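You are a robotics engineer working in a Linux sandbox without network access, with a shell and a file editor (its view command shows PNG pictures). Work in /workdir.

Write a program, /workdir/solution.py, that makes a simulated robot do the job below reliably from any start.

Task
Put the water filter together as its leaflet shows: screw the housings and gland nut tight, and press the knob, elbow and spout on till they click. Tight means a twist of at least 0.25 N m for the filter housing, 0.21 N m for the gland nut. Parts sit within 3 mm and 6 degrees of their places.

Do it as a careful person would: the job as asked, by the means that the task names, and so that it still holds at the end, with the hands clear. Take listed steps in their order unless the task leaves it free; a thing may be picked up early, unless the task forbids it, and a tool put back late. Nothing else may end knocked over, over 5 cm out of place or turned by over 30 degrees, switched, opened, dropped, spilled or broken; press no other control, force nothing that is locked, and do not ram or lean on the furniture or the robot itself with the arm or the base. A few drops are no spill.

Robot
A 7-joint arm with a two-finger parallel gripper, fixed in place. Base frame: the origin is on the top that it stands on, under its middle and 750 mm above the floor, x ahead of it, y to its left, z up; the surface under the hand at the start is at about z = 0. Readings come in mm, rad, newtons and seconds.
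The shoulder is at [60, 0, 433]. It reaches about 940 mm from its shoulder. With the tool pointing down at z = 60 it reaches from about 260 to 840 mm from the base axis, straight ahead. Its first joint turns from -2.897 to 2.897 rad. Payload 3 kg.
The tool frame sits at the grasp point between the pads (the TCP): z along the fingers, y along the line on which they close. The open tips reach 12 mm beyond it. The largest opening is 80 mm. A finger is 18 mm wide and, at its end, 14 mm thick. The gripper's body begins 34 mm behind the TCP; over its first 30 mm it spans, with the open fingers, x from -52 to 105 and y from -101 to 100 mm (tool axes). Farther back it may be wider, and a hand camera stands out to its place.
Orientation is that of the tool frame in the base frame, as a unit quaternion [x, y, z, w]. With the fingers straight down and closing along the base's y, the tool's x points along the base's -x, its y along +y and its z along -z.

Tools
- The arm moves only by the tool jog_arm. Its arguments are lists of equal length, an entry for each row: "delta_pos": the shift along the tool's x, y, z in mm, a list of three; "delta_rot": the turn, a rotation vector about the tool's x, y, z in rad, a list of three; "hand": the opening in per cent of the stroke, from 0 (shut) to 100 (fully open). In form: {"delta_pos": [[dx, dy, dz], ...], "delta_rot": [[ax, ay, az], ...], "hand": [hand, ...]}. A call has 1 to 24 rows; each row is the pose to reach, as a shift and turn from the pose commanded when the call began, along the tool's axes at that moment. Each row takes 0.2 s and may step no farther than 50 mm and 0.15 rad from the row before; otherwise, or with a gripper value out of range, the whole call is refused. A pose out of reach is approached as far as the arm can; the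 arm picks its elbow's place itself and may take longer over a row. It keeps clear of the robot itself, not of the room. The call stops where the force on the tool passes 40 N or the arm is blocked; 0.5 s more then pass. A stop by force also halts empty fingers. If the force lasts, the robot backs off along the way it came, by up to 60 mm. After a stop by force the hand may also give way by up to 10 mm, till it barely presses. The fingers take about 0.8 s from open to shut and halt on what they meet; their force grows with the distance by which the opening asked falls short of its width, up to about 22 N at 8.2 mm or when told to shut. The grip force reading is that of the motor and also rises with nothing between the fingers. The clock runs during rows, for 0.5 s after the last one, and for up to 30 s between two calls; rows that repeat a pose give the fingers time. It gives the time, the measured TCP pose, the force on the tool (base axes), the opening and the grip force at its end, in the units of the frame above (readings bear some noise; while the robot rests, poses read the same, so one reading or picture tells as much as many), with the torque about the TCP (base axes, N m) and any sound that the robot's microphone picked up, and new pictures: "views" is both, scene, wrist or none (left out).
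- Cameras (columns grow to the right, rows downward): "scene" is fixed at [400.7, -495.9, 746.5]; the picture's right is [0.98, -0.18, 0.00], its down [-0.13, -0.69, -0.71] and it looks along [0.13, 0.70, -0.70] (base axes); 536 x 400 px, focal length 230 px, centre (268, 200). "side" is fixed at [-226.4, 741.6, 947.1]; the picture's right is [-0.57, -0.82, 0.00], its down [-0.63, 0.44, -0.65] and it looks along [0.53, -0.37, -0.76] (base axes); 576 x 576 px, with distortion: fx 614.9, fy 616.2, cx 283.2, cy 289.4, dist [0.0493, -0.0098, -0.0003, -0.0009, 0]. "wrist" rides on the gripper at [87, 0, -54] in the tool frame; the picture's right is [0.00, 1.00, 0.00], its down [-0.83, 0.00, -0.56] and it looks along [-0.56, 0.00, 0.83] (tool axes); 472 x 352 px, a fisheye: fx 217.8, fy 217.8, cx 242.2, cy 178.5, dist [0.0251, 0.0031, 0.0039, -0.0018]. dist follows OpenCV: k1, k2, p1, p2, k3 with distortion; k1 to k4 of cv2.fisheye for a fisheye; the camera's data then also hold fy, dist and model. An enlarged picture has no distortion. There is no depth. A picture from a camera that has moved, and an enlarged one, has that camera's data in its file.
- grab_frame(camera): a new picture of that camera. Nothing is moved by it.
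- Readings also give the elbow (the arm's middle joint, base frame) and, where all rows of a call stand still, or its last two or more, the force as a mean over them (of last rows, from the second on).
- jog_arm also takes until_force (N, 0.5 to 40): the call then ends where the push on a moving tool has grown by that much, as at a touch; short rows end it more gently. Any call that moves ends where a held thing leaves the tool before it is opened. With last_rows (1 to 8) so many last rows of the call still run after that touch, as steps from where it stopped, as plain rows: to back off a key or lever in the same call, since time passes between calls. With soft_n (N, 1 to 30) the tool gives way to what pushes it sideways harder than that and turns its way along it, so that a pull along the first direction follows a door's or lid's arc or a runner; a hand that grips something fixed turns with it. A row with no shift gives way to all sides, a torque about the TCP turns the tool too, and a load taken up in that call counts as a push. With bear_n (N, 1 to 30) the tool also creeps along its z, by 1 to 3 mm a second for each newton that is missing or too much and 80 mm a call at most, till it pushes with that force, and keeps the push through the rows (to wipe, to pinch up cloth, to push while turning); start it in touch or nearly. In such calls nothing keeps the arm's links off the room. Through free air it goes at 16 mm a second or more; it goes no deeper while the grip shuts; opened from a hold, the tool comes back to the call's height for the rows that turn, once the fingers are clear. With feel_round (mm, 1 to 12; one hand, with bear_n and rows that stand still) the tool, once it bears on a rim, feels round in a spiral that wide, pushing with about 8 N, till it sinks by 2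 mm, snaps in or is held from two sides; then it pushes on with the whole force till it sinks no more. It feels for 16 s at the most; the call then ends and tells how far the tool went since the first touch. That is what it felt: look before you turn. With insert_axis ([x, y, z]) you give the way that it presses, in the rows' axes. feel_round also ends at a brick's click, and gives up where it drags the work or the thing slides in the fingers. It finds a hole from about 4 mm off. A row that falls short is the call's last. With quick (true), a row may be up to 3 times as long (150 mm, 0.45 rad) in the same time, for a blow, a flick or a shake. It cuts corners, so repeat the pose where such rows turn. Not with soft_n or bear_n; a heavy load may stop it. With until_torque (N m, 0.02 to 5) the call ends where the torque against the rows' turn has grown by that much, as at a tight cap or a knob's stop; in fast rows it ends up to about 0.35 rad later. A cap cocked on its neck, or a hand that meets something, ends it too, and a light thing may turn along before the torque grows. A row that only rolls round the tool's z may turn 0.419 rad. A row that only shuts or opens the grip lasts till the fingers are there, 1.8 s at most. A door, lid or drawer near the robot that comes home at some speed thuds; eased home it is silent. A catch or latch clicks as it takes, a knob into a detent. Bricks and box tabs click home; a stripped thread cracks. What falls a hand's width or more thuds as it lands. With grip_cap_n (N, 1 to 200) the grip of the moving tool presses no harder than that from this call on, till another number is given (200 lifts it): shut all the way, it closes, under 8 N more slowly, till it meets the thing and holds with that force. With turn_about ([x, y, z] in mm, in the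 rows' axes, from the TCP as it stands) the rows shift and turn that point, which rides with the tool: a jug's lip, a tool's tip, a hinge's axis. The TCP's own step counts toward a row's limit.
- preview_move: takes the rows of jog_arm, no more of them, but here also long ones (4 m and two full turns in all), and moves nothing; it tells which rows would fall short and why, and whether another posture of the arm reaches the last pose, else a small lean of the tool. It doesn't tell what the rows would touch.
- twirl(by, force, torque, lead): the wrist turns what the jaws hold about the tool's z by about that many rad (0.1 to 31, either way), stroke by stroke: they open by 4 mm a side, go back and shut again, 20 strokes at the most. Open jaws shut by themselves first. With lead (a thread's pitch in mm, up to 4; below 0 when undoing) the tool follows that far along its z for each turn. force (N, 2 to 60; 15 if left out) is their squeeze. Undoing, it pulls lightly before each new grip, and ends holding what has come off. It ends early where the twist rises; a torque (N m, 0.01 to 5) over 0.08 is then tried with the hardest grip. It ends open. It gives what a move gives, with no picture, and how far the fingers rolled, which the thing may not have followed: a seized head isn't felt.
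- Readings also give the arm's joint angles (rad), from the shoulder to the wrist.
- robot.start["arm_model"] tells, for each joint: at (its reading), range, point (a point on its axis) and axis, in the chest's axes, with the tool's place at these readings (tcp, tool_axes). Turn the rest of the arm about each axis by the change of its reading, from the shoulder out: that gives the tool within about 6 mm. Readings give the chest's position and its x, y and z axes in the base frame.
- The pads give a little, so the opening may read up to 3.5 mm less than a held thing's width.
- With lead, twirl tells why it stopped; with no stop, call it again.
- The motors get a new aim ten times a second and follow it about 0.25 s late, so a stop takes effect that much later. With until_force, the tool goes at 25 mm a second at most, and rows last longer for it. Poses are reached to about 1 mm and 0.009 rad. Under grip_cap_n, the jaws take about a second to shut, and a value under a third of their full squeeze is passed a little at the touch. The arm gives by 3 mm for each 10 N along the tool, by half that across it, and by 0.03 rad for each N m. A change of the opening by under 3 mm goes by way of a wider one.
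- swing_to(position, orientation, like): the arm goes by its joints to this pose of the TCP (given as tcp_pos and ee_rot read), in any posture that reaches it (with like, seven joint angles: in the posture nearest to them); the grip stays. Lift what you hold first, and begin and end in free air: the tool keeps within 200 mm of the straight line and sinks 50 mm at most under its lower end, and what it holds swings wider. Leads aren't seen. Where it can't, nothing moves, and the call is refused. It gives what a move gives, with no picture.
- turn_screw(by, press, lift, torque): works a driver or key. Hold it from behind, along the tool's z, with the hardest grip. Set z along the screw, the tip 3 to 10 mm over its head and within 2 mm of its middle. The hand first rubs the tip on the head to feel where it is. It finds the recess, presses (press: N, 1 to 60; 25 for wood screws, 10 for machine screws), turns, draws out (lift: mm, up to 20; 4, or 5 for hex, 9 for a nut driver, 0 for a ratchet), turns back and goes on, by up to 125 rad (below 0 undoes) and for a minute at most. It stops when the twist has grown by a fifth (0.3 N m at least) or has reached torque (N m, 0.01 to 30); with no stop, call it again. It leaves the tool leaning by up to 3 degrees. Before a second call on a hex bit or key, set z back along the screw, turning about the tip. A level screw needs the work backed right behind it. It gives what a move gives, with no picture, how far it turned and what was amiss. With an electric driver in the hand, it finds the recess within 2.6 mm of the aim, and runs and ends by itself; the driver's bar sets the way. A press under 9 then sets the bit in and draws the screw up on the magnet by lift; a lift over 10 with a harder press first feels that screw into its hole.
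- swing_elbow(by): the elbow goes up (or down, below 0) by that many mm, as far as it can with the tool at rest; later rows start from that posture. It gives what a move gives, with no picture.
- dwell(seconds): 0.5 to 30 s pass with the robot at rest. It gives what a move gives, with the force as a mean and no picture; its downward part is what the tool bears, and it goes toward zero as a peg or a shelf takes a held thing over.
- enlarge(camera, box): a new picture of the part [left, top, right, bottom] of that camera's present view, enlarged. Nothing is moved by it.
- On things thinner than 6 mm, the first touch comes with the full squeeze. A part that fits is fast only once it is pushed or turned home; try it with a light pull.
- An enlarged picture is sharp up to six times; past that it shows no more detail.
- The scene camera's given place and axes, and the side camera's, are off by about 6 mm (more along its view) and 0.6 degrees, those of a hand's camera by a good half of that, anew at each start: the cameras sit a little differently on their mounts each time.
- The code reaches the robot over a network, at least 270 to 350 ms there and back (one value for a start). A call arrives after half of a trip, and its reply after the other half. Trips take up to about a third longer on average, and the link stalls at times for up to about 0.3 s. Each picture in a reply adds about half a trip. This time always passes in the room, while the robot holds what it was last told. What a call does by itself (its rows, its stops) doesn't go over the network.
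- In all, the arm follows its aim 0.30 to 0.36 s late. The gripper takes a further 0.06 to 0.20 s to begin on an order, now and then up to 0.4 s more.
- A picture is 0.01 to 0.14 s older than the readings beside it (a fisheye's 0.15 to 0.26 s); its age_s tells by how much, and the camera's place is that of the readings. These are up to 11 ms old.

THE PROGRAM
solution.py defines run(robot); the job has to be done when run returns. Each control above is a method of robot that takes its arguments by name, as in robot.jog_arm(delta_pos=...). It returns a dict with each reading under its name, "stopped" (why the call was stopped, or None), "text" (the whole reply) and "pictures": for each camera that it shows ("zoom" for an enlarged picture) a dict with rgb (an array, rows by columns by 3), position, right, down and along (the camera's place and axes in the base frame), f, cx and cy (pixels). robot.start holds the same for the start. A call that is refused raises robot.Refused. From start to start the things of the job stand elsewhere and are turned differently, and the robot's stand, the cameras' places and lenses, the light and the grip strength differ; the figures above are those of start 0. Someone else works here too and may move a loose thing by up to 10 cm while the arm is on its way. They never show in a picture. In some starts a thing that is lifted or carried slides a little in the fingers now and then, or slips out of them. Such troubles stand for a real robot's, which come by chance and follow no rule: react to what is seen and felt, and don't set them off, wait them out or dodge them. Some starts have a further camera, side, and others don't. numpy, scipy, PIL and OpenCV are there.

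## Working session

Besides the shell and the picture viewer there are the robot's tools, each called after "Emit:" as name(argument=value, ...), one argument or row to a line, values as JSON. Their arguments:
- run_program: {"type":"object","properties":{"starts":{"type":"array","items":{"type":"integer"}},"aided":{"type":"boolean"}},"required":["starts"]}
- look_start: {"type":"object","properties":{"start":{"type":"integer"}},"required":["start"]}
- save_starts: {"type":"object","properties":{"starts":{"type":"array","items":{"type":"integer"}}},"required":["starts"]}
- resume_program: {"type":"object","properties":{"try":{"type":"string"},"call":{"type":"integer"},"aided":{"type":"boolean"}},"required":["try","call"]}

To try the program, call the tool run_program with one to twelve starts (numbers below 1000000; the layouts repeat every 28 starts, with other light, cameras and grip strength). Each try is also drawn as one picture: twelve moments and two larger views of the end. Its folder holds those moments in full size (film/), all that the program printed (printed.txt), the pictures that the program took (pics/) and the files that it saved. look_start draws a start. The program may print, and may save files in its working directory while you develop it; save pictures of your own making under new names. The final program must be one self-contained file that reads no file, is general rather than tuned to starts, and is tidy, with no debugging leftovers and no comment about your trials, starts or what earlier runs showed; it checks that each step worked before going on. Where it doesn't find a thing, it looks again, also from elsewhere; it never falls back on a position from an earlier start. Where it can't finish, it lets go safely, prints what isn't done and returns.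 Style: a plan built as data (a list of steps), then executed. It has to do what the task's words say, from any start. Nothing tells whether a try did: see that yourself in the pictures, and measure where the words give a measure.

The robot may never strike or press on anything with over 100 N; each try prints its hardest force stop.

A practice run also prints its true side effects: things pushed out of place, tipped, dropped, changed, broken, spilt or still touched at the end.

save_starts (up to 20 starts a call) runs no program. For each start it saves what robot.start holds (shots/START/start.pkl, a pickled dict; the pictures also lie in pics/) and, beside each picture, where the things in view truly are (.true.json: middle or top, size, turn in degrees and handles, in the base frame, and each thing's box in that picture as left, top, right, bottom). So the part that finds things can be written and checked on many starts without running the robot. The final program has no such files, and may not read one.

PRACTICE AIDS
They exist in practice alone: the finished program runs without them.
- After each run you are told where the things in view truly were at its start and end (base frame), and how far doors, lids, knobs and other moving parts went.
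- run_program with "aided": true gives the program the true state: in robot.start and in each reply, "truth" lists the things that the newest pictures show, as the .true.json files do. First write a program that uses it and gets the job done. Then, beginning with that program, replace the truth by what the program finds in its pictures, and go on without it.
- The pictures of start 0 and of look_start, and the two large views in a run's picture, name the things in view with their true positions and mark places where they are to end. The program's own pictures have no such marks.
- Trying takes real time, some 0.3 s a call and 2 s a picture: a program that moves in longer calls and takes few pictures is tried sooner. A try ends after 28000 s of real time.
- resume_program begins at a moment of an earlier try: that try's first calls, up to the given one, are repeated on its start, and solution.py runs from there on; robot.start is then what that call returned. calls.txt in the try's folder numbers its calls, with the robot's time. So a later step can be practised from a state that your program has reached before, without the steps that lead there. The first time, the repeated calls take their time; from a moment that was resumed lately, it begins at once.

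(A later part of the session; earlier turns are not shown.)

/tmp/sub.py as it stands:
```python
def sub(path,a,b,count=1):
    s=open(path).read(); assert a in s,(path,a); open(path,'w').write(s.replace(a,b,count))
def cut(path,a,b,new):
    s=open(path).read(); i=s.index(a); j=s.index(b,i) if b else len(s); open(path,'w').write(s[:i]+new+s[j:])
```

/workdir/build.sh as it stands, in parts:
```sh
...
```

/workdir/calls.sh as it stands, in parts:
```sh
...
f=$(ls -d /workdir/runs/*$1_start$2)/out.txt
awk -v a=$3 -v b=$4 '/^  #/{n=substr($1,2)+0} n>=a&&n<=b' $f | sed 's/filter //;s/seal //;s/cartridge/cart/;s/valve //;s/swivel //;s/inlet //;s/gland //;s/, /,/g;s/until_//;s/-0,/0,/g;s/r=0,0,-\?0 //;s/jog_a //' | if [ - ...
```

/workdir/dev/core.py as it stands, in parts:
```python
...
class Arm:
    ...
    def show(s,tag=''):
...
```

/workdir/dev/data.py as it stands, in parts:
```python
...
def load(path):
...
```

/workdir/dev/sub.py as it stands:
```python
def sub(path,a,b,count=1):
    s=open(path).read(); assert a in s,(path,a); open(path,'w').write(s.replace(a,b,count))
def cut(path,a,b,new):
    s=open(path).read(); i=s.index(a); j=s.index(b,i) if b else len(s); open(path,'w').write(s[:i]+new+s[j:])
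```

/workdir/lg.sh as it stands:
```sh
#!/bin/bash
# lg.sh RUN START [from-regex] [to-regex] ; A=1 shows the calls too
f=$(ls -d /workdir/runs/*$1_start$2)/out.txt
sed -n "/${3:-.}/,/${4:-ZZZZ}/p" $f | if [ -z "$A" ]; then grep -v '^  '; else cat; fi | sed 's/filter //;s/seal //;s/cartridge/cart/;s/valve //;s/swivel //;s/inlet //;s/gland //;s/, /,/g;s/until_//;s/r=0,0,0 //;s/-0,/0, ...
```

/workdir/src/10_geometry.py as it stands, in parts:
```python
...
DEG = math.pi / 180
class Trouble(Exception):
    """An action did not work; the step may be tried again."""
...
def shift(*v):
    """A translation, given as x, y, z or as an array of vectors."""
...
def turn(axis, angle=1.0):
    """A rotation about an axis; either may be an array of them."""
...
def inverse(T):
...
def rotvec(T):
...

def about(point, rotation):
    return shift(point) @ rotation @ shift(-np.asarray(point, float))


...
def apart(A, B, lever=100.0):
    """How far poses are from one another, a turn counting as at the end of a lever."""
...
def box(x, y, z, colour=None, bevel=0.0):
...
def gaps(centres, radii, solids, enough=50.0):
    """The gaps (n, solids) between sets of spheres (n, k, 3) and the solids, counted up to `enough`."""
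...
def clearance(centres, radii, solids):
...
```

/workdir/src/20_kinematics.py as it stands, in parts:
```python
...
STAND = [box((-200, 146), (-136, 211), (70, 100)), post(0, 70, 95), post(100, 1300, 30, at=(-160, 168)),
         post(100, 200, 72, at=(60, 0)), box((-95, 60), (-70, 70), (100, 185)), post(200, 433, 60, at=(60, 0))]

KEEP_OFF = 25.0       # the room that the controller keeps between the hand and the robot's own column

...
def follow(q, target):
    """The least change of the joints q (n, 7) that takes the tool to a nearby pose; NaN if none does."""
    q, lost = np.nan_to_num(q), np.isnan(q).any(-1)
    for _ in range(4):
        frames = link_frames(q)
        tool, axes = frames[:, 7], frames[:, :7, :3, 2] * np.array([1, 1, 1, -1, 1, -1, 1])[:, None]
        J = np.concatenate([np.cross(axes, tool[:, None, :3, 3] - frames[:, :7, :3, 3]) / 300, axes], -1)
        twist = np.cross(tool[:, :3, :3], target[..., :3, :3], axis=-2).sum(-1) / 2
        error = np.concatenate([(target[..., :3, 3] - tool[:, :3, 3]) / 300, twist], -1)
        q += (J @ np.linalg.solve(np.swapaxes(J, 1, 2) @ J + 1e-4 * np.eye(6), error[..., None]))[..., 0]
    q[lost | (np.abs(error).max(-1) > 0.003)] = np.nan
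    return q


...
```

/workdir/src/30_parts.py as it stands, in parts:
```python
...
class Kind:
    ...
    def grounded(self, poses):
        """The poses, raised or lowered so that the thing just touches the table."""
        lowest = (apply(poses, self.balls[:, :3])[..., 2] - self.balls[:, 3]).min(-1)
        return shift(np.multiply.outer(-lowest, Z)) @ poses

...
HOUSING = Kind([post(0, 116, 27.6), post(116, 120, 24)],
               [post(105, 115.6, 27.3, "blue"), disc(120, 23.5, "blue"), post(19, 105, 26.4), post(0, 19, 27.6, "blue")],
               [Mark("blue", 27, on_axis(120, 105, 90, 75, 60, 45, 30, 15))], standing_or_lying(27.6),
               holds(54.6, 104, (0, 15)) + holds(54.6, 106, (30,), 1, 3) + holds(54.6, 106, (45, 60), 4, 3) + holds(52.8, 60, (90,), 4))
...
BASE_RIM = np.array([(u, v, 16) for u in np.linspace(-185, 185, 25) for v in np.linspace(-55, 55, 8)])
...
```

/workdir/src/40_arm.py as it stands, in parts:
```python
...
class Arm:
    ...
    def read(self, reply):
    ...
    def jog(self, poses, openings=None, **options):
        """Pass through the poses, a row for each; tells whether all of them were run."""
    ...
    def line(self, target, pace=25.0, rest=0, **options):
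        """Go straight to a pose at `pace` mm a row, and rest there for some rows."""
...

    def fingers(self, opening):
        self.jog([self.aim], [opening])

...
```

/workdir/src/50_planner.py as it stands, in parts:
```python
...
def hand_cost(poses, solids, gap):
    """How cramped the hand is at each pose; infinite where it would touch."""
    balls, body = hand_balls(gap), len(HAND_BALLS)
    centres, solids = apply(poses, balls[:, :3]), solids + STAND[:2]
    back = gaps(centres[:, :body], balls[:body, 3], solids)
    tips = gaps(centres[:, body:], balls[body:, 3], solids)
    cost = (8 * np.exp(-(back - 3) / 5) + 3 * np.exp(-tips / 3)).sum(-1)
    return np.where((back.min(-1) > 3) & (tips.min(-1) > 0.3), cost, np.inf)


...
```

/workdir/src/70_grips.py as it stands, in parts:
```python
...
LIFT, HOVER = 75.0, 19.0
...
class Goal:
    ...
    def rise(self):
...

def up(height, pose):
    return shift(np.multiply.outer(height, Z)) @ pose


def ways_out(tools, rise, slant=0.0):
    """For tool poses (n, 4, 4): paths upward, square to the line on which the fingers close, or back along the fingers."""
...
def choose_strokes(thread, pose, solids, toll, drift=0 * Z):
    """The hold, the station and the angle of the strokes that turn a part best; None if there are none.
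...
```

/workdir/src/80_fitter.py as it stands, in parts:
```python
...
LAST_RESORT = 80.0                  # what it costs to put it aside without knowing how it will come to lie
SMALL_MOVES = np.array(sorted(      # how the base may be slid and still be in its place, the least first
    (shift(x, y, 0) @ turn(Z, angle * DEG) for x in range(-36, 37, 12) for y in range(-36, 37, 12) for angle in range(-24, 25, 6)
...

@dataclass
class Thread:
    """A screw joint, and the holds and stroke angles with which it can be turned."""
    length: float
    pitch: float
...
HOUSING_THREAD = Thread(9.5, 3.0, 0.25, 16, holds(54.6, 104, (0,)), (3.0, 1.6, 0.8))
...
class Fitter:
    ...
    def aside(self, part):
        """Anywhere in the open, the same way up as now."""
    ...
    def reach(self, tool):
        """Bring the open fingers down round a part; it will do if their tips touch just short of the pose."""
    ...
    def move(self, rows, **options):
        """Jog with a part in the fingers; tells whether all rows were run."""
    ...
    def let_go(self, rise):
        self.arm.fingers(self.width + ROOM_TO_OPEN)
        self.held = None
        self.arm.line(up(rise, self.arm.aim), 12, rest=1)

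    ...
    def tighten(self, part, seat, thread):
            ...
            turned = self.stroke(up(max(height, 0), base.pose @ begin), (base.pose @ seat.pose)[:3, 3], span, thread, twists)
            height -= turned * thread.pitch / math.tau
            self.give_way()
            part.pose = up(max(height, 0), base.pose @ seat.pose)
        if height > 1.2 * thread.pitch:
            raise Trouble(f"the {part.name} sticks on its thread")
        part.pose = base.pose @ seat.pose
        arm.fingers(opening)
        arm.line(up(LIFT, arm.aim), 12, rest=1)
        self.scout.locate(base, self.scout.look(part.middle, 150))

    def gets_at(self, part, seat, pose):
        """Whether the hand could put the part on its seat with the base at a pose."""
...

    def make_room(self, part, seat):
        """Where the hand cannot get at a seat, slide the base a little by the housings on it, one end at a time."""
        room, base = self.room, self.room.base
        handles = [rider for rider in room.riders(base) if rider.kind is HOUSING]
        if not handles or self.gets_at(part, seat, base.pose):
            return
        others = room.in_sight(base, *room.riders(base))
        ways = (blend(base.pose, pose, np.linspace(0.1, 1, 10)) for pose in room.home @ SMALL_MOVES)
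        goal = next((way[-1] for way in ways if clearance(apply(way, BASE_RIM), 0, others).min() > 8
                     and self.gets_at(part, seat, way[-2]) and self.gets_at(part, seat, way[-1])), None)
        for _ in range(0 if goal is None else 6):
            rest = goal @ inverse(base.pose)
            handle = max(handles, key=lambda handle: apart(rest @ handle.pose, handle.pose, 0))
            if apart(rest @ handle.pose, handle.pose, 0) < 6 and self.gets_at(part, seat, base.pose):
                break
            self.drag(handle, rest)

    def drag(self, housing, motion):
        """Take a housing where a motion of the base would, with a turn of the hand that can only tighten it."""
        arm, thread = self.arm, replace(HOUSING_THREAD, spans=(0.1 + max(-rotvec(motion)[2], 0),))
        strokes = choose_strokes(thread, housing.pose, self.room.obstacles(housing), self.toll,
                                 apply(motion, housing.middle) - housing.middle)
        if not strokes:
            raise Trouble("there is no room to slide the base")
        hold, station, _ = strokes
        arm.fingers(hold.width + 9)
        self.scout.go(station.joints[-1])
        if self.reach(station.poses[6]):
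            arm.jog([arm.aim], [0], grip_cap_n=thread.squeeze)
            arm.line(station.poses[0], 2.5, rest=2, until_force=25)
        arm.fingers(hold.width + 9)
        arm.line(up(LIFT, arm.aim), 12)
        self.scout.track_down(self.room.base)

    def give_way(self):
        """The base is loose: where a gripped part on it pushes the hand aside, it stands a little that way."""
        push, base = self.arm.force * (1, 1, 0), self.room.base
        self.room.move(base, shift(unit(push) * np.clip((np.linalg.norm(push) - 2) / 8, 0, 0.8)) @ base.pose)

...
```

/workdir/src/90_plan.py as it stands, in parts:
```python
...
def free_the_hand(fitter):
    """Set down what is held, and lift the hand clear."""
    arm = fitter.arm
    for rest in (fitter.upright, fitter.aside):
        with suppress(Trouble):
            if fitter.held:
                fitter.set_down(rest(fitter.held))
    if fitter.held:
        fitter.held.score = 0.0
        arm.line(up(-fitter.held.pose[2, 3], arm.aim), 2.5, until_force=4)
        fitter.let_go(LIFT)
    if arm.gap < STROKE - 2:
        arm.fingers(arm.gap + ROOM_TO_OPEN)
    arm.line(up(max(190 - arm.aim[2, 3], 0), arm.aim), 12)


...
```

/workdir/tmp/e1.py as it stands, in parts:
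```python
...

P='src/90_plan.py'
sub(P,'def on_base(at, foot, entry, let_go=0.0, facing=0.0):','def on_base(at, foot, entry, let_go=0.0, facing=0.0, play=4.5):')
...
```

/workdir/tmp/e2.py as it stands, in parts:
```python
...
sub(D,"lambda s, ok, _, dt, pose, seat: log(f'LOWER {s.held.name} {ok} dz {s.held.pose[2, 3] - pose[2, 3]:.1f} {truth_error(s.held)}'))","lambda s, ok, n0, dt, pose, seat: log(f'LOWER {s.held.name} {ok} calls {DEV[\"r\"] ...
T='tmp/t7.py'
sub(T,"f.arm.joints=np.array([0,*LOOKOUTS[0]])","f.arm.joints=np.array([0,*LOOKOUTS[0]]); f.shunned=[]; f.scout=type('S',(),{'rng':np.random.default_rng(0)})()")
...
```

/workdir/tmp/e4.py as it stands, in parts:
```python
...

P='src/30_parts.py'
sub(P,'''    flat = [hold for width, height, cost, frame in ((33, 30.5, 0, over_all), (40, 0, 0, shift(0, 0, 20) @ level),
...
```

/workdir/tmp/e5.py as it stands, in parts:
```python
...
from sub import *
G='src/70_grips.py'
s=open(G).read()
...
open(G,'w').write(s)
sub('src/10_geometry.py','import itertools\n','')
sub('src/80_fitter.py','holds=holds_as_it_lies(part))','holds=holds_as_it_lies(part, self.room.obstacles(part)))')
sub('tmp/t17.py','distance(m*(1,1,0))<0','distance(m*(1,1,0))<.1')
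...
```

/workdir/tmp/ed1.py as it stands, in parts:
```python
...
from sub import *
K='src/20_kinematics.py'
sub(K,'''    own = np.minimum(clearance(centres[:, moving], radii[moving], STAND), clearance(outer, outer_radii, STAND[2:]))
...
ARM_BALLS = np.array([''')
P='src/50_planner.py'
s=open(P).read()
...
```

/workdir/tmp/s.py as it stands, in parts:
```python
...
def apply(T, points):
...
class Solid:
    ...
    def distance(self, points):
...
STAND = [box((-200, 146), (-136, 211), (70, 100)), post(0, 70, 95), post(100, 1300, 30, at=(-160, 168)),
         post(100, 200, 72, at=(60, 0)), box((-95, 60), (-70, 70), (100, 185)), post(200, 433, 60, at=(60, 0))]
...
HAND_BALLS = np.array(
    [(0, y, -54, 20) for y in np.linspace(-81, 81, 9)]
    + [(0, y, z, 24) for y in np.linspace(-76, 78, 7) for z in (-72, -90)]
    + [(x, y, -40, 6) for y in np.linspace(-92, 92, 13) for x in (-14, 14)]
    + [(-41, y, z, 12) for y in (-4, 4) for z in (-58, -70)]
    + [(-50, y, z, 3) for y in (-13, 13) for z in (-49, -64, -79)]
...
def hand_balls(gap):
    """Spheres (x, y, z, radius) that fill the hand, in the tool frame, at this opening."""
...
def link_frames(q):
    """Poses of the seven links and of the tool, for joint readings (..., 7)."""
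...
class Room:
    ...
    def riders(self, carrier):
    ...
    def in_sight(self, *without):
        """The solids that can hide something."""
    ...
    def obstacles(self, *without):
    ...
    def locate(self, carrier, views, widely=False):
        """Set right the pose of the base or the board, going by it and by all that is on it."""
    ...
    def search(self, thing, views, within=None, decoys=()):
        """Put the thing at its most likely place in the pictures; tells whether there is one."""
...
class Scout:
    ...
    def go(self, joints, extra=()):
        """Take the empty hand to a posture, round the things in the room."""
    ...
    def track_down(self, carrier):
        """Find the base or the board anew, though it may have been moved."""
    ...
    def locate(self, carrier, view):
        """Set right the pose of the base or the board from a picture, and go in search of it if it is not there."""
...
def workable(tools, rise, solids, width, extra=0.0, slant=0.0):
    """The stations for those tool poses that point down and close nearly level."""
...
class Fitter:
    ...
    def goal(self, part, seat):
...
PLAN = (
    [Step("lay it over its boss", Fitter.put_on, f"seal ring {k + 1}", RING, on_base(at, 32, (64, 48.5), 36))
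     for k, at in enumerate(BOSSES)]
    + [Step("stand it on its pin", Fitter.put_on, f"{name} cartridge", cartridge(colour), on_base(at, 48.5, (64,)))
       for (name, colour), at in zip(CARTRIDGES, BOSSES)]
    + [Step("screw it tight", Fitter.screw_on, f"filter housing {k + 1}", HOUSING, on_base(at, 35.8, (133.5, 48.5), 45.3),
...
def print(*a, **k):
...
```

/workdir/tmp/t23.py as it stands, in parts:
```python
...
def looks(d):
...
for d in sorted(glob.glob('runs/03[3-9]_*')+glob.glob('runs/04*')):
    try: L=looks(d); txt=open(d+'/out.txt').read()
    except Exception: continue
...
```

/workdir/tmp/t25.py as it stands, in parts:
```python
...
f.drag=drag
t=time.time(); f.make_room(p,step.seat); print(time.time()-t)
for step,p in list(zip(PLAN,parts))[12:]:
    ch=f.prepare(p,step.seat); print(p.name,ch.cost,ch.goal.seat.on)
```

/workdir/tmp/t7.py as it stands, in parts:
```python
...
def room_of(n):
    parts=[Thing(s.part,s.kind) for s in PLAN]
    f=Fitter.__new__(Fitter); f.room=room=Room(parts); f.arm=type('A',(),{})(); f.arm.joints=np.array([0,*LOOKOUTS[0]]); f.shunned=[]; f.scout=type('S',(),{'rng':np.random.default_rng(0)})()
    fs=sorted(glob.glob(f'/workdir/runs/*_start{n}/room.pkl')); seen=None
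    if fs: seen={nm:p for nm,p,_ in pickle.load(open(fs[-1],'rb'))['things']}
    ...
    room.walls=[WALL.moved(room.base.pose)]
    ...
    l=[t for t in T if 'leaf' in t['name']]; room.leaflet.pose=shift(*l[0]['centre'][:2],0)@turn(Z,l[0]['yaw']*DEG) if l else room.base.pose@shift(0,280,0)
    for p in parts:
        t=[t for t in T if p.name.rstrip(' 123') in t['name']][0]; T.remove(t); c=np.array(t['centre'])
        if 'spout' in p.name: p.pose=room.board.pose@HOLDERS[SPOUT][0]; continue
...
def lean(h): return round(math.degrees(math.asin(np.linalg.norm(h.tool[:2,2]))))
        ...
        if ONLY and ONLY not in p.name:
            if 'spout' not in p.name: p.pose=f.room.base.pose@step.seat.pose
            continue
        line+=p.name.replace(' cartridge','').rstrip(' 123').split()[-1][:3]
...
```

View /workdir/runs/043_start29/film.png

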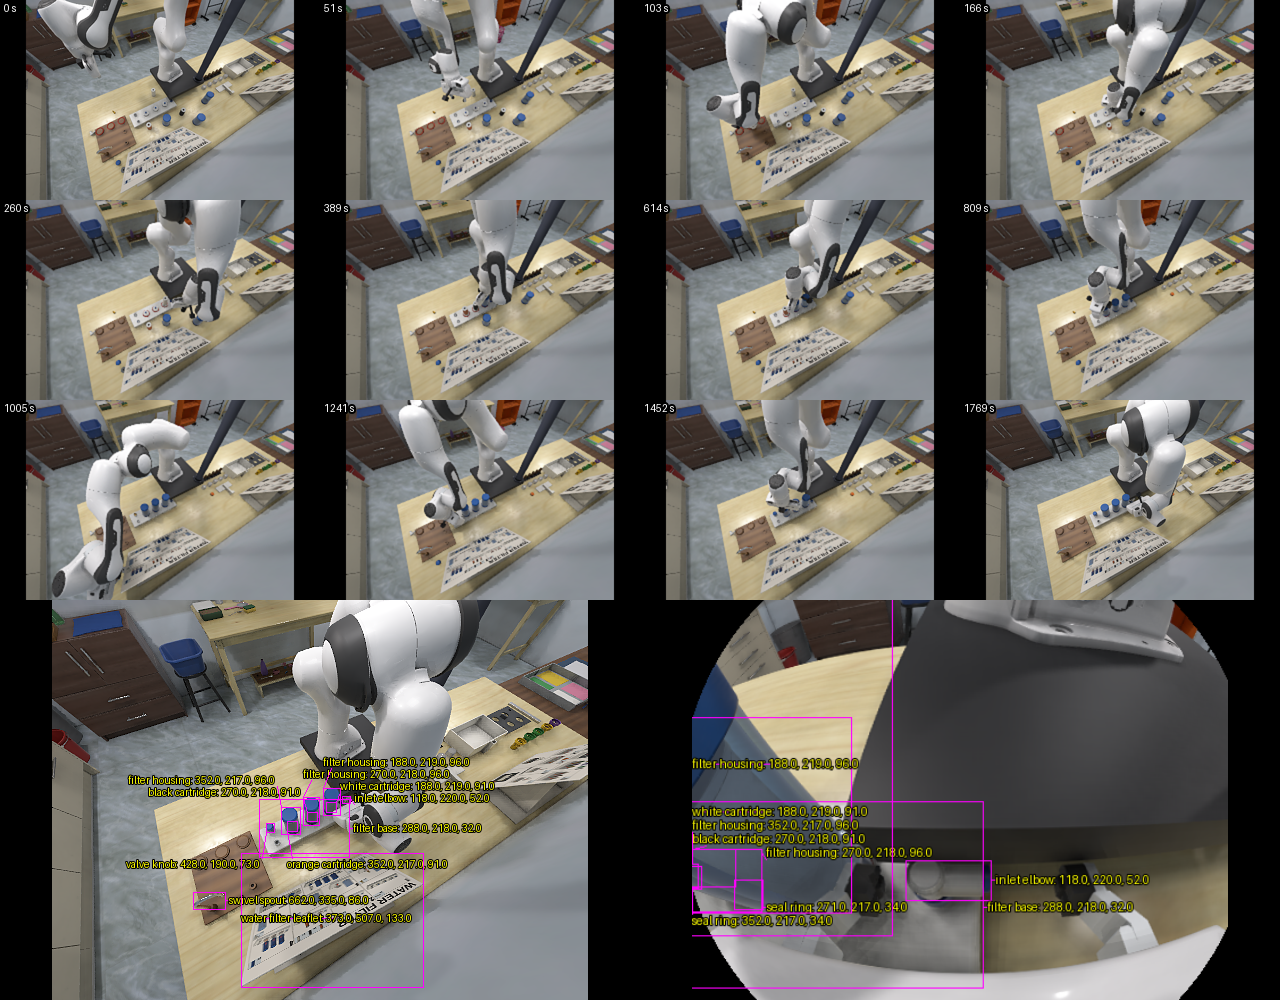

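```bash
cd /workdir && A=1 W=250 ./lg.sh 043 29 'STEP inlet' 'ZZZ' | grep -v '^FINAL\|^MOVED' | sed 's/ q [-0-9.,]*//' | awk '/#60[0-9]/{p=1} p' | awk '!/swing/' | tail -62 | cut -c1-220
```

```text
  #635 jog_a n=16 d=31.7,0,68 r=0,0,-0 h=46.0 force=5 > t1616 p 580.9,76.4,15.8 F 0.4,0.4,-0.5 M -0.02,0,-0.02 g 46.4  
CONF #636 elbow True s1.00 moved 0.1 (549.8,75.0,8.0 y-72 t90.0) err [1.4,0.1,-0.0] tilt 90
  #637 jog_a n=1 d=0,0,0 h=0.0 grip_cap_n=200 > t1618 p 580.9,76.4,16 F 0.9,0.3,0.8 M -0.03,0.01,-0.02 g 32.3  
GRIP elbow True gap 32.3 of 33 force 24.0
  #638 jog_a n=6 d=-10.5,0,-22.7 r=0,0,-0 h=0.0 force=12 > t1620 p 581.2,76,39.9 F -0.5,-0.8,0 M 0,0,0 g 32.3  
  #639 jog_a n=4 d=-21.2,0,-45.3 r=0,0,-0 h=0.0 > t1622 p 580.9,77.2,91.3 F 0.5,0.6,-0.4 M -0.02,-0.01,-0.01 g 32.3  
  #640 jog_a n=24 d=-296.8,-426.9,2.3 r=-0.227,0.601,1.638 h=0.0 > t1628 p 194.8,401.4,212.9 F 0.6,0.5,0 M -0.03,0.02,-0.01 g 32.3  
  #641 jog_a n=12 d=70.9,99.3,171.4 r=-0.08,0.566,0.319 h=0.0 > t1631 p 119.2,225.7,121.2 F 0.4,2.8,1.6 M 0.06,-0.05,0.03 g 32.3  
  #642 jog_a n=4 d=-23.4,0,10.1 r=0,-0.005,0 h=0.0 force=5 > t1633 p 118.7,225.8,114.3 F -0.2,3.6,2.2 M 0.01,-0.01,0.05 g 32.3  ["out of reach,approached as far as the arm can: row 2 (row 2: the arm would meet the r
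  #643 jog_a n=2 d=7.3,0,-3.4 h=0.0 > t1634 p 118.8,226,121.7 F 0.5,-0.1,0.1 M 0,0.02,-0.04 g 32.3  
LOCA #644 base  s0.30 by [0.4 0.5] 0.03 riders [0.3,0.7,-0.0] [0.3,0.9,-0.0] [1.3,0.2,0.0]
SIGHT #644 elbow foot moved [0. 0. 0.] turned [0. 0. 0.] err [-0.3,-0.0,1.7] tilt 0 (before err [-0.3,-0.0,1.7] tilt 0) base moved [0.4 0.5] goal (127.3,219.2,32.0 y179 t0.0)
  #645 jog_a n=9 d=-29.9,-0.1,12.3 r=0.002,-0.005,-0.001 h=0.0 > t1637 p 118.3,228.4,111.7 F -1.6,-0.4,13.8 M -0.2,-0.11,-0.05 g 32.3  ["out of reach,approached as far as the arm can: row 5 (row 5: the arm would m
  #646 jog_a n=1 d=0.5,-0.6,1 r=-0.004,-0.008,-0.003 h=0.0 force=7 > t1638 p 118.3,228.4,111.7 F -1,0.2,13.3 M -0.17,-0.09,-0.03 g 32.2  
  #647 jog_a n=21 d=-46.7,0,22.1 h=0.0 force=4 > t1639 p 118.3,228.4,111.7 F -0.9,-1.9,13.1 M -0.18,-0.13,-0.01 g 32.2  ["out of reach,approached as far as the arm can: row 1 (row 1: the arm would meet the robot's
  #648 jog_a n=3 d=0,0,0 h=0.0 bear_n=2.5 feel_round=3 insert_axis=-0.91,0,0.42 > t1651 p 118.1,231.4,99.6 F 0.5,-0.2,0.5 M 0.03,0,0.01 g 32.3  ["out of reach,approached as far as the arm can: row 3 (row 3: the ar
  #649 jog_a n=3 d=0,0,0 h=0.0 bear_n=2.5 feel_round=3 insert_axis=-0.88,-0.04,0.48 > t1664 p 118.1,231.3,99.6 F -0.6,0.2,0.8 M 0.01,0.04,0.01 g 32.3  ["out of reach,approached as far as the arm can: row 1,2,3 (ro
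  #650 jog_a n=2 d=4.4,0.2,-2.4 h=0.0 > t1666 p 118.1,231.4,104.3 F -0.1,-0.1,-0.3 M 0.01,-0.02,-0.01 g 32.3  
  #651 jog_a n=2 d=1.9,-0.7,3.5 r=-0.019,0.057,0.053 h=0.0 force=7 > t1667 p 118.3,229.1,105.1 F -0.1,-0.2,0.9 M -0.01,0,0.02 g 32.3  
  #652 jog_a n=18 d=-40.3,0,19 h=0.0 force=4 > t1668 p 118.2,229.1,105 F -0.4,-0.2,0.2 M -0.01,-0.01,0.01 g 32.3  ["out of reach,approached as far as the arm can: row 2 (row 2: the arm would meet the robot's body
  #653 jog_a n=3 d=0,0,0 h=0.0 bear_n=2.5 feel_round=4 insert_axis=-0.89,-0.02,0.46 > t1681 p 118,229.2,101.8 F 0.3,0.6,0 M 0.05,0,-0.03 g 32.3  ["out of reach,approached as far as the arm can: row 1,3 (row 1: th
  #654 jog_a n=3 d=0,0,0 h=0.0 bear_n=2.5 feel_round=4 insert_axis=-0.89,-0.02,0.46 > t1694 p 118,229.2,101.8 F 0.5,-1,0.7 M 0.01,0.04,0.05 g 32.3  ["out of reach,approached as far as the arm can: row 1,2,3 (row 
  #655 jog_a n=2 d=4.4,0.1,-2.3 h=0.0 > t1696 p 118.2,229.2,107.5 F -0.3,-0.1,-0.1 M 0,-0.02,0.02 g 32.3  
  #656 jog_a n=1 d=-1.2,-0.9,-2.3 r=-0.011,0.038,0.029 h=0.0 force=7 > t1697 p 117.8,230.6,106.8 F -0.6,0.3,0.7 M 0,0,0 g 32.3  
  #657 jog_a n=19 d=-42.2,0,19.9 h=0.0 force=4 > t1699 p 118.3,231.4,100.7 F 0.5,0.4,0.4 M -0.01,-0.04,0 g 32.3  ["out of reach,approached as far as the arm can: row 5 (row 5: the arm would meet the robot's body;
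  #658 jog_a n=3 d=0,0,0 h=0.0 bear_n=2.5 feel_round=3 insert_axis=-0.91,0,0.42 > t1724 p 118.2,230,77.2 F -2.8,-2.2,0.4 M -0.06,0.03,-0.05 g 32.3  ["out of reach,approached as far as the arm can: row 1,3 (row 1:
  #659 jog_a n=3 d=0,0,0 h=0.0 bear_n=2.5 feel_round=3 insert_axis=-0.91,0,0.42 > t1730 p 117.5,228.8,64.4 F 0.1,0.6,0.5 M -0.01,0.01,0 g 32.3 row 3: it sank and bears again,or is held from two sides; the command
LOWER elbow True calls 15 d [-0.9  1.6  2.4] err [-0.3,0.8,1.4] tilt 5
  #660 jog_a n=1 d=0,0,0 h=0.0 > t1731 p 117.4,228.8,64.5 F -0.4,-0.4,0.8 M 0.06,-0.02,0.01 g 32.3  
  #661 jog_a n=5 d=-3.6,0,1.7 h=0.0 force=6 > t1733 p 117.3,228.7,63.1 F -0.7,-0.2,-2 M 0.07,0.02,-0.01 g 32.2 row 5: TOUCH 
  #662 jog_a n=1 d=0,0,0 h=0.0 > t1734 p 117.3,228.8,63.4 F 0.6,-0.5,0.1 M 0.06,0.01,-0.03 g 32.2  
  #663 jog_a n=6 d=-4.8,0.1,2.3 h=0.0 force=10 > t1736 p 117.3,228.8,62.9 F -0.7,0,1.8 M 0.04,0.01,-0.02 g 32.2 row 5: TOUCH 
  #664 jog_a n=1 d=0,0,0 h=0.0 > t1737 p 117.3,228.8,62.9 F 1.2,-0.4,1.3 M 0.02,-0.01,0.01 g 32.2  
  #665 jog_a n=8 d=-6.6,0.1,3.1 h=0.0 force=16 > t1739 p 117.4,228.8,62.8 F -0.1,-1.2,1.7 M 0.01,0,-0.02 g 32.3 row 8: TOUCH 
  #666 jog_a n=1 d=0,0,0 h=0.0 > t1740 p 117.4,228.8,62.9 F -0.8,-0.6,3.1 M 0.04,0.02,0.02 g 32.3  
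  #667 jog_a n=9 d=30.7,-0.3,-14.5 h=0.0 > t1742 p 117.5,228.9,62.9 F -1.3,-1.2,1.3 M -0.02,0.02,-0.05 g 32.3  ["out of reach,approached as far as the arm can: row 2 (row 2: the arm would meet the robot's body; s
  #668 jog_a n=4 d=31.6,-1.8,-12.9 r=-0.018,-0.006,-0.005 h=0.0 force=5 > t1743 p 117.5,228.9,62.9 F -1,-2.6,1.5 M 0.03,0.03,-0.01 g 32.3  ["out of reach,approached as far as the arm can: row 1 (row 1: the arm wo
  #669 jog_a n=2 d=7.3,-0.1,-3.4 h=0.0 > t1744 p 117.5,228.9,62.9 F -2,-1.9,1.5 M 0.01,0.05,-0.03 g 32.3  ["out of reach,approached as far as the arm can: row 1 (row 1: the arm would meet the robot's body; short 
LOCA #670 base  s0.08 by [-0.3  1.7] 1.12 riders [0.0,0.4,-0.0] [0.0,2.2,-0.0] [1.0,3.1,0.0]
SIGHT #670 elbow foot moved [0. 0. 0.] turned [0. 0. 0.] err [-0.3,0.8,0.9] tilt 5 (before err [-0.3,0.8,0.9] tilt 5) base moved [-0.3  1.7] goal (127.0,217.7,32.0 y-179 t0.0)
  #671 jog_a n=7 d=26,-1.3,-8.5 r=0,-0.007,-0.014 h=0.0 > t1746 p 117.5,228.9,62.9 F -1.2,-2.2,1.3 M 0,0.04,-0.03 g 32.3  ["out of reach,approached as far as the arm can: row 1 (row 1: the arm would meet the robo
  #672 jog_a n=2 d=1.4,-0.9,2.9 r=0,-0.007,-0.014 h=0.0 force=7 > t1747 p 117.5,228.8,63 F -0.5,-0.8,0.8 M 0.07,0.03,0.01 g 32.3  ["out of reach,approached as far as the arm can: row 2 (row 2: the arm would meet 
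LOWER elbow False calls 2 d [-0.6  3.   1.1] err [-0.3,0.8,1.0] tilt 5
  #673 jog_a n=9 d=30.7,-0.4,-14.3 h=0.0 > t1748 p 117.4,228.8,63 F -0.5,-0.1,1.5 M 0.08,-0.01,0.04 g 32.3  ["out of reach,approached as far as the arm can: row 1 (row 1: the arm would meet the robot's body; shor
PRINT elbow: the inlet elbow would not go on
  #674 jog_a n=14 d=-30,0.4,14 h=0.0 force=4 > t1750 p 117.5,228.8,62.9 F -0.3,-0.3,1.1 M 0.06,0.03,0.01 g 32.3 row 3: TOUCH 
  #675 jog_a n=1 d=0,0,0 h=46.0 > t1752 p 117.6,229.1,62.9 F -0.7,0.3,0.5 M -0.02,0,0 g 46.0  
  #676 jog_a n=8 d=68,-1,-31.7 h=46.0 > t1753 p 117.6,229.1,62.9 F 0.5,0.1,-0.4 M -0.02,0.03,0.02 g 46.0  ["out of reach,approached as far as the arm can: row 1 (row 1: the arm would meet the robot's body; short 
  #677 jog_a n=1 d=0,0,0 h=59.0 > t1754 p 117.3,229.2,62.9 F -1.2,-0.3,0.6 M 0,0.02,-0.01 g 59.1  
  #678 jog_a n=11 d=115.2,-1.6,-53.7 h=59.0 > t1756 p 117.3,229.2,62.9 F -1.3,-0.1,-0.2 M 0.01,0.04,0 g 59.1  ["out of reach,approached as far as the arm can: row 1 (row 1: the arm would meet the robot's body; sh
PRINT elbow: there is no clear way for the arm
  #679 jog_a n=1 d=0,0,0 h=72.1 > t1759 p 113.4,229.4,63 F -12.5,0.3,1.5 M 0,0.1,-0.1 g 69.2  
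  #680 jog_a n=11 d=115.2,-1.6,-53.7 h=72.1 > t1760 p 113.4,229.4,63 F -13.7,0,0.7 M 0.02,0.06,-0.09 g 69.2  ["out of reach,approached as far as the arm can: row 1 (row 1: the arm would meet the robot's body; sho
PRINT elbow: there is no clear way for the arm
  #681 jog_a n=1 d=0,0,-0 h=80.0 > t1765 p 108.9,229.5,62.9 F -7.9,0,1 M 0.02,0,-0.06 g 78.2  
  #682 jog_a n=11 d=115.1,-1.1,-53.6 h=80.0 > t1766 p 108.9,229.5,62.9 F -7.2,0.8,0.6 M -0.02,0.07,-0.07 g 78.2  ["out of reach,approached as far as the arm can: row 1 (row 1: the arm would meet the robot's body;
PRINT elbow: there is no clear way for the arm
  #683 jog_a n=11 d=115.3,-0.6,-53.5 h=80.0 > t1769 p 108.9,229.5,63 F -6.6,-0.4,-0.1 M 0,0.06,-0.06 g 78.2  ["out of reach,approached as far as the arm can: row 1 (row 1: the arm would meet the robot's body; sho
PRINT Stopped: the elbow has been tried 4 times
PRINT Not done: elbow,press it in
PRINT Not done: spout,press it in
END t1769 cpu 122
```

```bash
cd /workdir && grep -c "meet the robot" runs/04[13]_*/out.txt runs/033_*/out.txt | tr '\n' ' ' | sed 's/runs\///g;s/\/out.txt//g'; echo; cat > tmp/t26.py <<'E'
import sys,re; sys.path.insert(0,'/workdir/tmp'); sys.path.insert(0,'/workdir/dev')
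from data import *
for f in sorted(glob.glob('/workdir/runs/04[13]_*/out.txt')+glob.glob('/workdir/runs/033_*/out.txt')):
    n=0
    for l in open(f):
        m=re.search(r'#(\d+) .* p ([-\d.,]+) F .* g ([\d.]+) q ([-\d.,]+)',l)
        if not m: continue
        q=np.array(m[4].split(','),float); T=link_frames(q)[7]; T[:3,3]=np.array(m[2].split(','),float); b=hand_balls(float(m[3])); c=apply(T,b[:,:3]); d=STAND[0].distance(c)-b[:,3]; k=len(HAND_BALLS)
        bad='meet the robot' in l
        if (bad or d.min()<11) and n<(9 if '043' in f else 4):
            n+=1; print(f[14:25],m[1],'BAD' if bad else 'ok',f'body {d[:k].min():.1f} (ball {d[:k].argmin()}) tips {d[k:].min():.1f}', re.findall(r'short by[^)]*',l)[:1])
E
python3 tmp/t26.py | head -60
```

```text
041_start11:0 041_start14:0 041_start2:0 041_start22:0 041_start24:0 041_start5:0 041_start7:0 041_start8:0 043_start29:22 033_start0:0 033_start10:0 033_start12:0 033_start15:0 033_start16:0 033_start19:7 033_start21:0 033_start24:8 033_start3:0 033_start4:0 033_start6:0 033_start9:0 
033_start0/ 481 ok body 10.2 (ball 63) tips 27.8 []
033_start0/ 483 ok body 10.3 (ball 63) tips 28.3 []
033_start0/ 499 ok body 8.2 (ball 24) tips 60.9 []
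033_start0/ 501 ok body 8.0 (ball 24) tips 60.5 []
033_start12 421 ok body 8.5 (ball 24) tips 60.9 []
033_start12 423 ok body 8.4 (ball 24) tips 60.8 []
033_start12 425 ok body 7.8 (ball 24) tips 60.6 []
033_start12 427 ok body 8.9 (ball 24) tips 61.2 []
033_start15 466 ok body 8.1 (ball 47) tips 59.0 []
033_start15 468 ok body 8.2 (ball 47) tips 59.4 []
033_start15 470 ok body 7.7 (ball 47) tips 58.9 []
033_start15 472 ok body 7.7 (ball 47) tips 59.1 []
033_start19 243 BAD body 185.0 (ball 65) tips 180.4 ['short by 18.0 mm and 0.017 rad']
033_start19 244 BAD body 181.7 (ball 65) tips 177.1 ['short by 10.0 mm and 0.035 rad']
033_start19 365 BAD body 197.4 (ball 24) tips 190.6 ['short by 10.0 mm and 0.017 rad']
033_start19 366 BAD body 197.3 (ball 24) tips 190.5 ['short by 13.0 mm and 0.07 rad']
033_start24 275 BAD body 189.9 (ball 24) tips 184.6 ['short by 12.0 mm and 0.035 rad']
033_start24 276 BAD body 188.8 (ball 24) tips 186.0 ['short by 16.0 mm and 0.087 rad']
033_start24 320 BAD body 190.1 (ball 24) tips 181.9 ['short by 4.0 mm and 0.017 rad']
033_start24 321 BAD body 195.4 (ball 24) tips 189.7 ['short by 9.0 mm and 0.052 rad']
033_start3/ 70 ok body 43.3 (ball 24) tips 5.1 []
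033_start3/ 71 ok body 43.8 (ball 24) tips 5.3 []
033_start3/ 73 ok body 43.8 (ball 24) tips 5.3 []
033_start3/ 77 ok body 10.8 (ball 24) tips 15.1 []
033_start4/ 693 ok body 43.3 (ball 47) tips 9.7 []
033_start4/ 703 ok body 8.9 (ball 47) tips 15.2 []
033_start4/ 705 ok body 9.5 (ball 47) tips 15.6 []
033_start4/ 707 ok body 10.2 (ball 47) tips 15.3 []
033_start6/ 423 ok body 8.2 (ball 24) tips 35.6 []
033_start6/ 428 ok body 42.2 (ball 0) tips 9.7 []
033_start6/ 430 ok body 19.3 (ball 24) tips 10.0 []
033_start6/ 438 ok body 5.2 (ball 24) tips 12.0 []
033_start9/ 526 ok body 3.1 (ball 47) tips 56.1 []
033_start9/ 528 ok body 3.5 (ball 47) tips 56.4 []
033_start9/ 530 ok body 3.7 (ball 47) tips 56.4 []
033_start9/ 532 ok body 3.2 (ball 47) tips 56.1 []
041_start11 471 ok body 5.7 (ball 47) tips 32.8 []
041_start11 473 ok body 6.4 (ball 47) tips 33.7 []
041_start11 475 ok body 6.7 (ball 47) tips 33.8 []
041_start11 477 ok body 5.6 (ball 47) tips 33.1 []
041_start14 488 ok body 7.4 (ball 24) tips 60.1 []
041_start14 490 ok body 7.0 (ball 24) tips 60.0 []
041_start14 492 ok body 7.6 (ball 24) tips 60.4 []
041_start14 494 ok body 7.2 (ball 24) tips 59.7 []
041_start22 414 ok body 6.8 (ball 66) tips 33.5 []
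041_start22 415 ok body 6.8 (ball 66) tips 35.3 []
041_start22 423 ok body 6.9 (ball 24) tips 12.9 []
041_start22 425 ok body 7.2 (ball 24) tips 13.7 []
041_start5/ 459 ok body 9.0 (ball 24) tips 15.7 []
041_start5/ 465 ok body 10.7 (ball 24) tips 15.9 []
041_start5/ 467 ok body 9.9 (ball 24) tips 16.3 []
041_start5/ 469 ok body 9.4 (ball 24) tips 16.0 []
041_start8/ 481 ok body 7.4 (ball 24) tips 59.8 []
041_start8/ 483 ok body 6.4 (ball 24) tips 58.9 []
041_start8/ 485 ok body 6.1 (ball 24) tips 58.7 []
041_start8/ 487 ok body 6.3 (ball 24) tips 58.9 []
043_start29 69 ok body 7.6 (ball 65) tips 25.1 []
043_start29 70 ok body 7.1 (ball 65) tips 24.6 []
043_start29 642 BAD body 53.6 (ball 3) tips 7.5 ['short by 8.0 mm and 0.0 rad']
043_start29 645 BAD body 54.6 (ball 3) tips 9.3 ['short by 4.0 mm and 0.0 rad']
```

```bash
cd /workdir && python3 - <<'E'
import sys; sys.path.insert(0,'dev')
from sub import *
p='src/80_fitter.py'
s=open(p).read()
a=s.index('    def make_room('); b=s.index('    def give_way(')
s=s[:a]+'''    def make_room(self, part, seat):
        """Where the hand cannot get at a seat, swing one end of the base a little aside."""
        room, base = self.room, self.room.base
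        housings = [rider for rider in room.riders(base) if rider.kind is HOUSING]
        for pivot, angle in SWINGS:
            if not housings or self.gets_at(part, seat, base.pose):
                return
            way = base.pose @ about(pivot, turn(Z, angle * np.linspace(0.1, 1, 10)))
            clear = clearance(apply(way, BASE_RIM), 0, room.in_sight(base, *room.riders(base))).min() > 8
            if clear and apart(way[-1], room.home) < 45 and all(self.gets_at(part, seat, pose) for pose in way[[5, -1]]):
                farthest = max(housings, key=lambda housing: np.linalg.norm(housing.middle - apply(base.pose, pivot)))
                self.swing_base(farthest, way[-1] @ inverse(base.pose))

    def swing_base(self, housing, motion):
        """Take the weight off one end of the base by a housing, and move it. The hand's turn can only tighten the housing."""
        arm, thread = self.arm, replace(HOUSING_THREAD, spans=(0.03 + max(-rotvec(motion)[2], 0),))
        strokes = choose_strokes(thread, housing.pose, self.room.obstacles(housing), self.toll,
                                 apply(motion, housing.middle) - housing.middle)
        if not strokes:
            raise Trouble("there is no room to move the base")
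        hold, station, _ = strokes
        arm.fingers(hold.width + 9)
        self.scout.go(station.joints[-1])
        if self.reach(station.poses[6]):
            arm.jog([arm.aim], [0], grip_cap_n=28)
            for pose in (*up(9, station.poses[[6, 0]]), up(1, station.poses[0])):
                arm.line(pose, 2, rest=1, until_force=25)
        arm.fingers(hold.width + 9)
        arm.rise(LIFT)
        self.scout.track_down(self.room.base)

'''+s[b:]
a=s.index('SMALL_MOVES = '); b=s.index('\n\n@dataclass\nclass Thread')
s=s[:a]+'SWINGS = [(end * X, side * angle * DEG) for angle in (4, 5, 7, 10) for side in (1, -1) for end in (185, -185)]\n'+s[b:]
open(p,'w').write(s)
sub(p,'''        self.held = None
        self.arm.line(up(rise, self.arm.aim), 12, rest=1)''','''        self.held = None
        self.arm.rise(rise)''')
sub(p,'''        arm.line(up(LIFT, arm.aim), 12, rest=1)
        self.scout.locate(base,''','''        arm.rise(LIFT)
        self.scout.locate(base,''')
sub('src/90_plan.py','arm.line(up(max(190 - arm.aim[2, 3], 0), arm.aim), 12)','arm.rise(max(190 - arm.aim[2, 3], 0))')
sub('src/40_arm.py','''    def fingers(self''','''    def rise(self, height):
        """Go straight up; where that is barred low down, draw back along the fingers first."""
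        top = self.aim[2, 3] + height
        if not self.line(up(height, self.aim), 12, rest=1) and self.aim[2, 3] < top - 30:
            self.line(self.aim @ shift(0, 0, -20), 4, until_force=8)
            self.line(up(top - self.aim[2, 3], self.aim), 12, rest=1)

    def fingers(self''')
sub('src/70_grips.py','''def up(height, pose):
    return shift(np.multiply.outer(height, Z)) @ pose


''','')
sub('src/10_geometry.py','''def about(point''','''def up(height, pose):
    return shift(np.multiply.outer(height, Z)) @ pose


def about(point''')
sub('src/30_parts.py','return shift(np.multiply.outer(-lowest, Z)) @ poses','return up(-lowest, poses)')
sub('src/50_planner.py','tips = gaps(centres[:, body:], balls[body:, 3], solids)','tips = gaps(centres[:, body:], balls[body:, 3], solids + [ROUND_PLATE])')
sub('src/20_kinematics.py','''KEEP_OFF = 25.0 ''','''ROUND_PLATE = box((-207, 153), (-143, 218), (63, 107))      # where the controller lets no finger go
KEEP_OFF = 25.0 ''')
sub('src/20_kinematics.py','''(60, 0))]

ROUND''','''(60, 0))]
ROUND''')
sub('tmp/t7.py',"    for p in parts:\n        t=[","    if n==1: room.leaflet.pose=shift(373,507,0)@turn(Z,-4*DEG)\n    room.home=room.base.pose\n    f.swing_base=lambda h,m:(print('SWING',h.name,show(m@room.base.pose)),room.move(room.base,m@room.base.pose))\n    for p in parts:\n        t=[")
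sub('tmp/t7.py',"        for _ in range(4):\n","        f.make_room(p,step.seat)\n        for _ in range(4):\n")
sub('tmp/t7.py',"        p.pose=f.room.base.pose@step.seat.pose\n        if 'thread'","        p.pose=f.room.base.pose@step.seat.pose; p.on=f.room.base\n        if 'thread'")
E
./build.sh; (python3 tmp/t7.py 1 3 4 13 & python3 tmp/t7.py 0 25 26 27; wait) 2>&1 | cut -c1-330
```

```text
1956 solution.py
Traceback (most recent call last):
  File "/workdir/tmp/t7.py", line 44, in <module>
    try: ch=f.prepare(p,step.seat); goal=ch.goal
            ~~~~~~~~~^^^^^^^^^^^^^
  File "/workdir/tmp/s.py", line 1538, in prepare
    choices = [choose(part, goals[0], solids, self.toll, self.scout.rng)]
               ~~~~~~^^^^^^^^^^^^^^^^^^^^^^^^^^^^^^^^^^^^^^^^^^^^^^^^^^^
  File "/workdir/tmp/s.py", line 1427, in choose
    queue = sorted(queue + options(untried.pop(0)), key=lambda option: option[0])
                           ~~~~~~~^^^^^^^^^^^^^^^^
  File "/workdir/tmp/s.py", line 1414, in options
    picks = workable(poses @ hold.tool, LIFT, solids, hold.width)
  File "/workdir/tmp/s.py", line 1380, in workable
    return stations(ways_out(tools, rise, slant), solids, width + ROOM_TO_OPEN, extra)
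  File "/workdir/tmp/s.py", line 1020, in stations
    cost[free] += hand_cost(poses[free].reshape(-1, 4, 4), solids, gap).reshape(len(free), -1).max(-1) / 2
                  ~~~~~~~~~^^^^^^^^^^^^^^^^^^^^^^^^^^^^^^^^^^^^^^^^^^^^
  File "/workdir/tmp/s.py", line 1010, in hand_cost
    cost = (8 * np.exp(-(back - 3) / 5) + 3 * np.exp(-tips / 3)).sum(-1)
            ~~~~~~~~~~~~~~~~~~~~~~~~~~~~^~~~~~~~~~~~~~~~~~~~~~~
ValueError: operands could not be broadcast together with shapes (36,49) (36,50) 
Traceback (most recent call last):
  File "/workdir/tmp/t7.py", line 44, in <module>
    try: ch=f.prepare(p,step.seat); goal=ch.goal
            ~~~~~~~~~^^^^^^^^^^^^^
  File "/workdir/tmp/s.py", line 1538, in prepare
    choices = [choose(part, goals[0], solids, self.toll, self.scout.rng)]
               ~~~~~~^^^^^^^^^^^^^^^^^^^^^^^^^^^^^^^^^^^^^^^^^^^^^^^^^^^
  File "/workdir/tmp/s.py", line 1427, in choose
    queue = sorted(queue + options(untried.pop(0)), key=lambda option: option[0])
                           ~~~~~~~^^^^^^^^^^^^^^^^
  File "/workdir/tmp/s.py", line 1414, in options
    picks = workable(poses @ hold.tool, LIFT, solids, hold.width)
  File "/workdir/tmp/s.py", line 1380, in workable
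    return stations(ways_out(tools, rise, slant), solids, width + ROOM_TO_OPEN, extra)
  File "/workdir/tmp/s.py", line 1020, in stations
    cost[free] += hand_cost(poses[free].reshape(-1, 4, 4), solids, gap).reshape(len(free), -1).max(-1) / 2
                  ~~~~~~~~~^^^^^^^^^^^^^^^^^^^^^^^^^^^^^^^^^^^^^^^^^^^^
  File "/workdir/tmp/s.py", line 1010, in hand_cost
    cost = (8 * np.exp(-(back - 3) / 5) + 3 * np.exp(-tips / 3)).sum(-1)
            ~~~~~~~~~~~~~~~~~~~~~~~~~~~~^~~~~~~~~~~~~~~~~~~~~~~
ValueError: operands could not be broadcast together with shapes (36,49) (36,50) 
```

```bash
cd /workdir && python3 - <<'E'
import sys; sys.path.insert(0,'dev')
from sub import *
sub('src/50_planner.py','''    centres, solids = apply(poses, balls[:, :3]), solids + STAND[:2]
    back = gaps(centres[:, :body], balls[:body, 3], solids)
    tips = gaps(centres[:, body:], balls[body:, 3], solids + [ROUND_PLATE])''','''    centres = apply(poses, balls[:, :3])
    back = gaps(centres[:, :body], balls[:body, 3], solids + STAND[:2])
    tips = gaps(centres[:, body:], balls[body:, 3], solids + [ROUND_PLATE, STAND[1]])''')
E
./build.sh; (python3 tmp/t7.py 1 3 4 13 & python3 tmp/t7.py 0 25 26 27; wait) 2>&1 | cut -c1-330
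```

```text
1956 solution.py
1: rin 12 rin 8 rin 7 whi 8 bla 8 ora 6 hou 11/15 [1.6/0 6] hou 8/15 [1.6/0 8] hou 6 [3.0/0 3] spi 7 nut 16/20 [1.0/20 5] kno 15 elb 112/76w15> 110/76w15> 110/76w15> 110/76w15> spo 5  23s
0: rin 8 rin 8 rin 8 whi 5 bla 13/15 ora 7 hou 5 [3.0/0 2] hou 6 [3.0/0 4] hou 11/15 [1.6/0 6] spi 12 nut 21/42 [0.45/36 10] kno 20/30 elb 52/45w33> 12/25w16 spo 10/30  24s
3: rin 15/15 rin 22/30 rin 21/30 whi 5 bla 5 ora 7 hou 4 [3.0/0 1] hou 5 [3.0/0 2] hou 7 [3.0/0 3] spi 8/16 nut 11/12 [1.0/12 8] kno 11 elb 53/90w40> 27/65w33 spo 10/15  16s
25: rin 9 rin 8 rin 8 whi 8 bla 8/15 ora 9 hou 8/15 [0.8/0 6] hou 10/15 [1.6/0 6] hou 13/30 [1.6/0 7] spi 16/30 nut 24/42 [0.25/36 9] kno 11 elb 101/90w15> 27/65w33 spo 10/30  23s
4: rin 9 rin 8 rin 8 whi 8 bla 9 ora 8 hou 13/15 [0.8/0 6] hou 12/30 [1.6/0 6] hou 12/30 [1.6/0 7] spi 11 nut 22/42 [0.25/36 9] kno 12 elb 114/86w15> 62/90w40> 39/65w33> 13/25w16 spo 10/30  35s
26: rin 8 rin 8 rin 8 whi 8 bla 8 ora 18/60 hou 12/15 [1.6/0 6] hou 13/30 [1.6/0 8] hou 12/30 [1.6/0 7] spi 10/16 nut 12 [1.0/36 6] kno 10 elb 100/90w10> 33/65w33 spo 10/15  31s
27: rin 9 rin 10 rin 9 whi 8 bla 8 ora 8 hou 8/15 [1.6/0 6] hou 13/30 [1.6/0 8] hou 17/15 [1.6/0 7] spi 10 nut 12/12 [1.0/36 6] kno 12/30 elb 36/65w33 spo 10/15  16s
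13: rin 9 rin 8 rin 8 whi 9 bla 8 ora 7/15 hou 10/15 [1.6/0 6] hou 13/30 [1.6/0 8] hou 11/15 [1.6/0 7] spi 11/30 nut 12 [1.0/36 6] kno 12/30 elb 60/65w33> 29/65w33 spo 10/15  21s
```

```bash
cd /workdir && cat > tmp/t24.py <<'E'
import sys; sys.path.insert(0,'/workdir/tmp'); sys.path.insert(0,'/workdir/dev')
from t7 import *
f,parts=room_of(1); room=f.room
b0=room.base.pose
for s,q in list(zip(PLAN,parts))[:12]: q.on=room.base; q.pose=b0@s.seat.pose
step,p=PLAN[12],parts[12]
for piv,ang in [(185,-a) for a in (0,1,2,3,4,5,6,7,8,10,12)]:
    room.move(room.base,b0@about(piv*X,turn(Z,ang*DEG)))
    solids=room.obstacles(p); goal=f.goal(p,step.seat); out=[]
    for h in p.kind.holds:
        pl=workable(goal.poses@h.tool,goal.rise,solids,h.width)
        if pl: out.append(f'{lean(h)}w{h.width}:{pl[0].cost:.0f}')
    print(piv,ang,goal.poses[0,:2,3].round(),out,clearance(apply(room.base.pose[None], BASE_RIM), 0, room.in_sight(room.base, *room.riders(room.base))))
E
python3 tmp/t24.py; grep -h "PREP inlet" runs/043_start29/out.txt | cut -c1-150; python3 - <<'E'
import pickle,numpy as np
f=open('/workdir/runs/043_start29/looks.pkl','rb')
while True:
    try: l=pickle.load(f)
    except EOFError: break
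print([(n,p[:3,3].round(),np.degrees(np.arctan2(p[1,0],p[0,0])).round()) for n,p,_,_ in l['things'][:3]])
E
```

```text
185 0 [128. 215.] [] [30.59]
185 -1 [128. 221.] [] [29.65]
185 -2 [128. 227.] ['65w33:15'] [28.71]
185 -3 [128. 233.] ['65w33:16'] [27.78]
185 -4 [129. 239.] [] [26.84]
185 -5 [129. 245.] [] [25.91]
185 -6 [130. 251.] [] [24.98]
185 -7 [131. 257.] [] [24.06]
185 -8 [131. 263.] [] [23.14]
185 -10 [133. 275.] [] [21.31]
185 -12 [136. 287.] [] [19.51]
PREP inlet elbow at (729.7,151.4,16.1 y-77 t102.6) err [0.5, -0.1, -0.2] tilt 104 cost 117 lean 91 w16.0 to table cpu 4
PREP inlet elbow at (549.7,74.7,8.0 y-72 t90.0) err [1.3, -0.4, -0.0] tilt 90 cost 29 lean 65 w33 to base cpu 1
[('filter base', array([289., 218.,  -0.]), np.float64(-1.0)), ('board', array([620., 252.,  -0.]), np.float64(0.0)), ('leaflet', array([377., 507.,  -0.]), np.float64(-4.0))]
```

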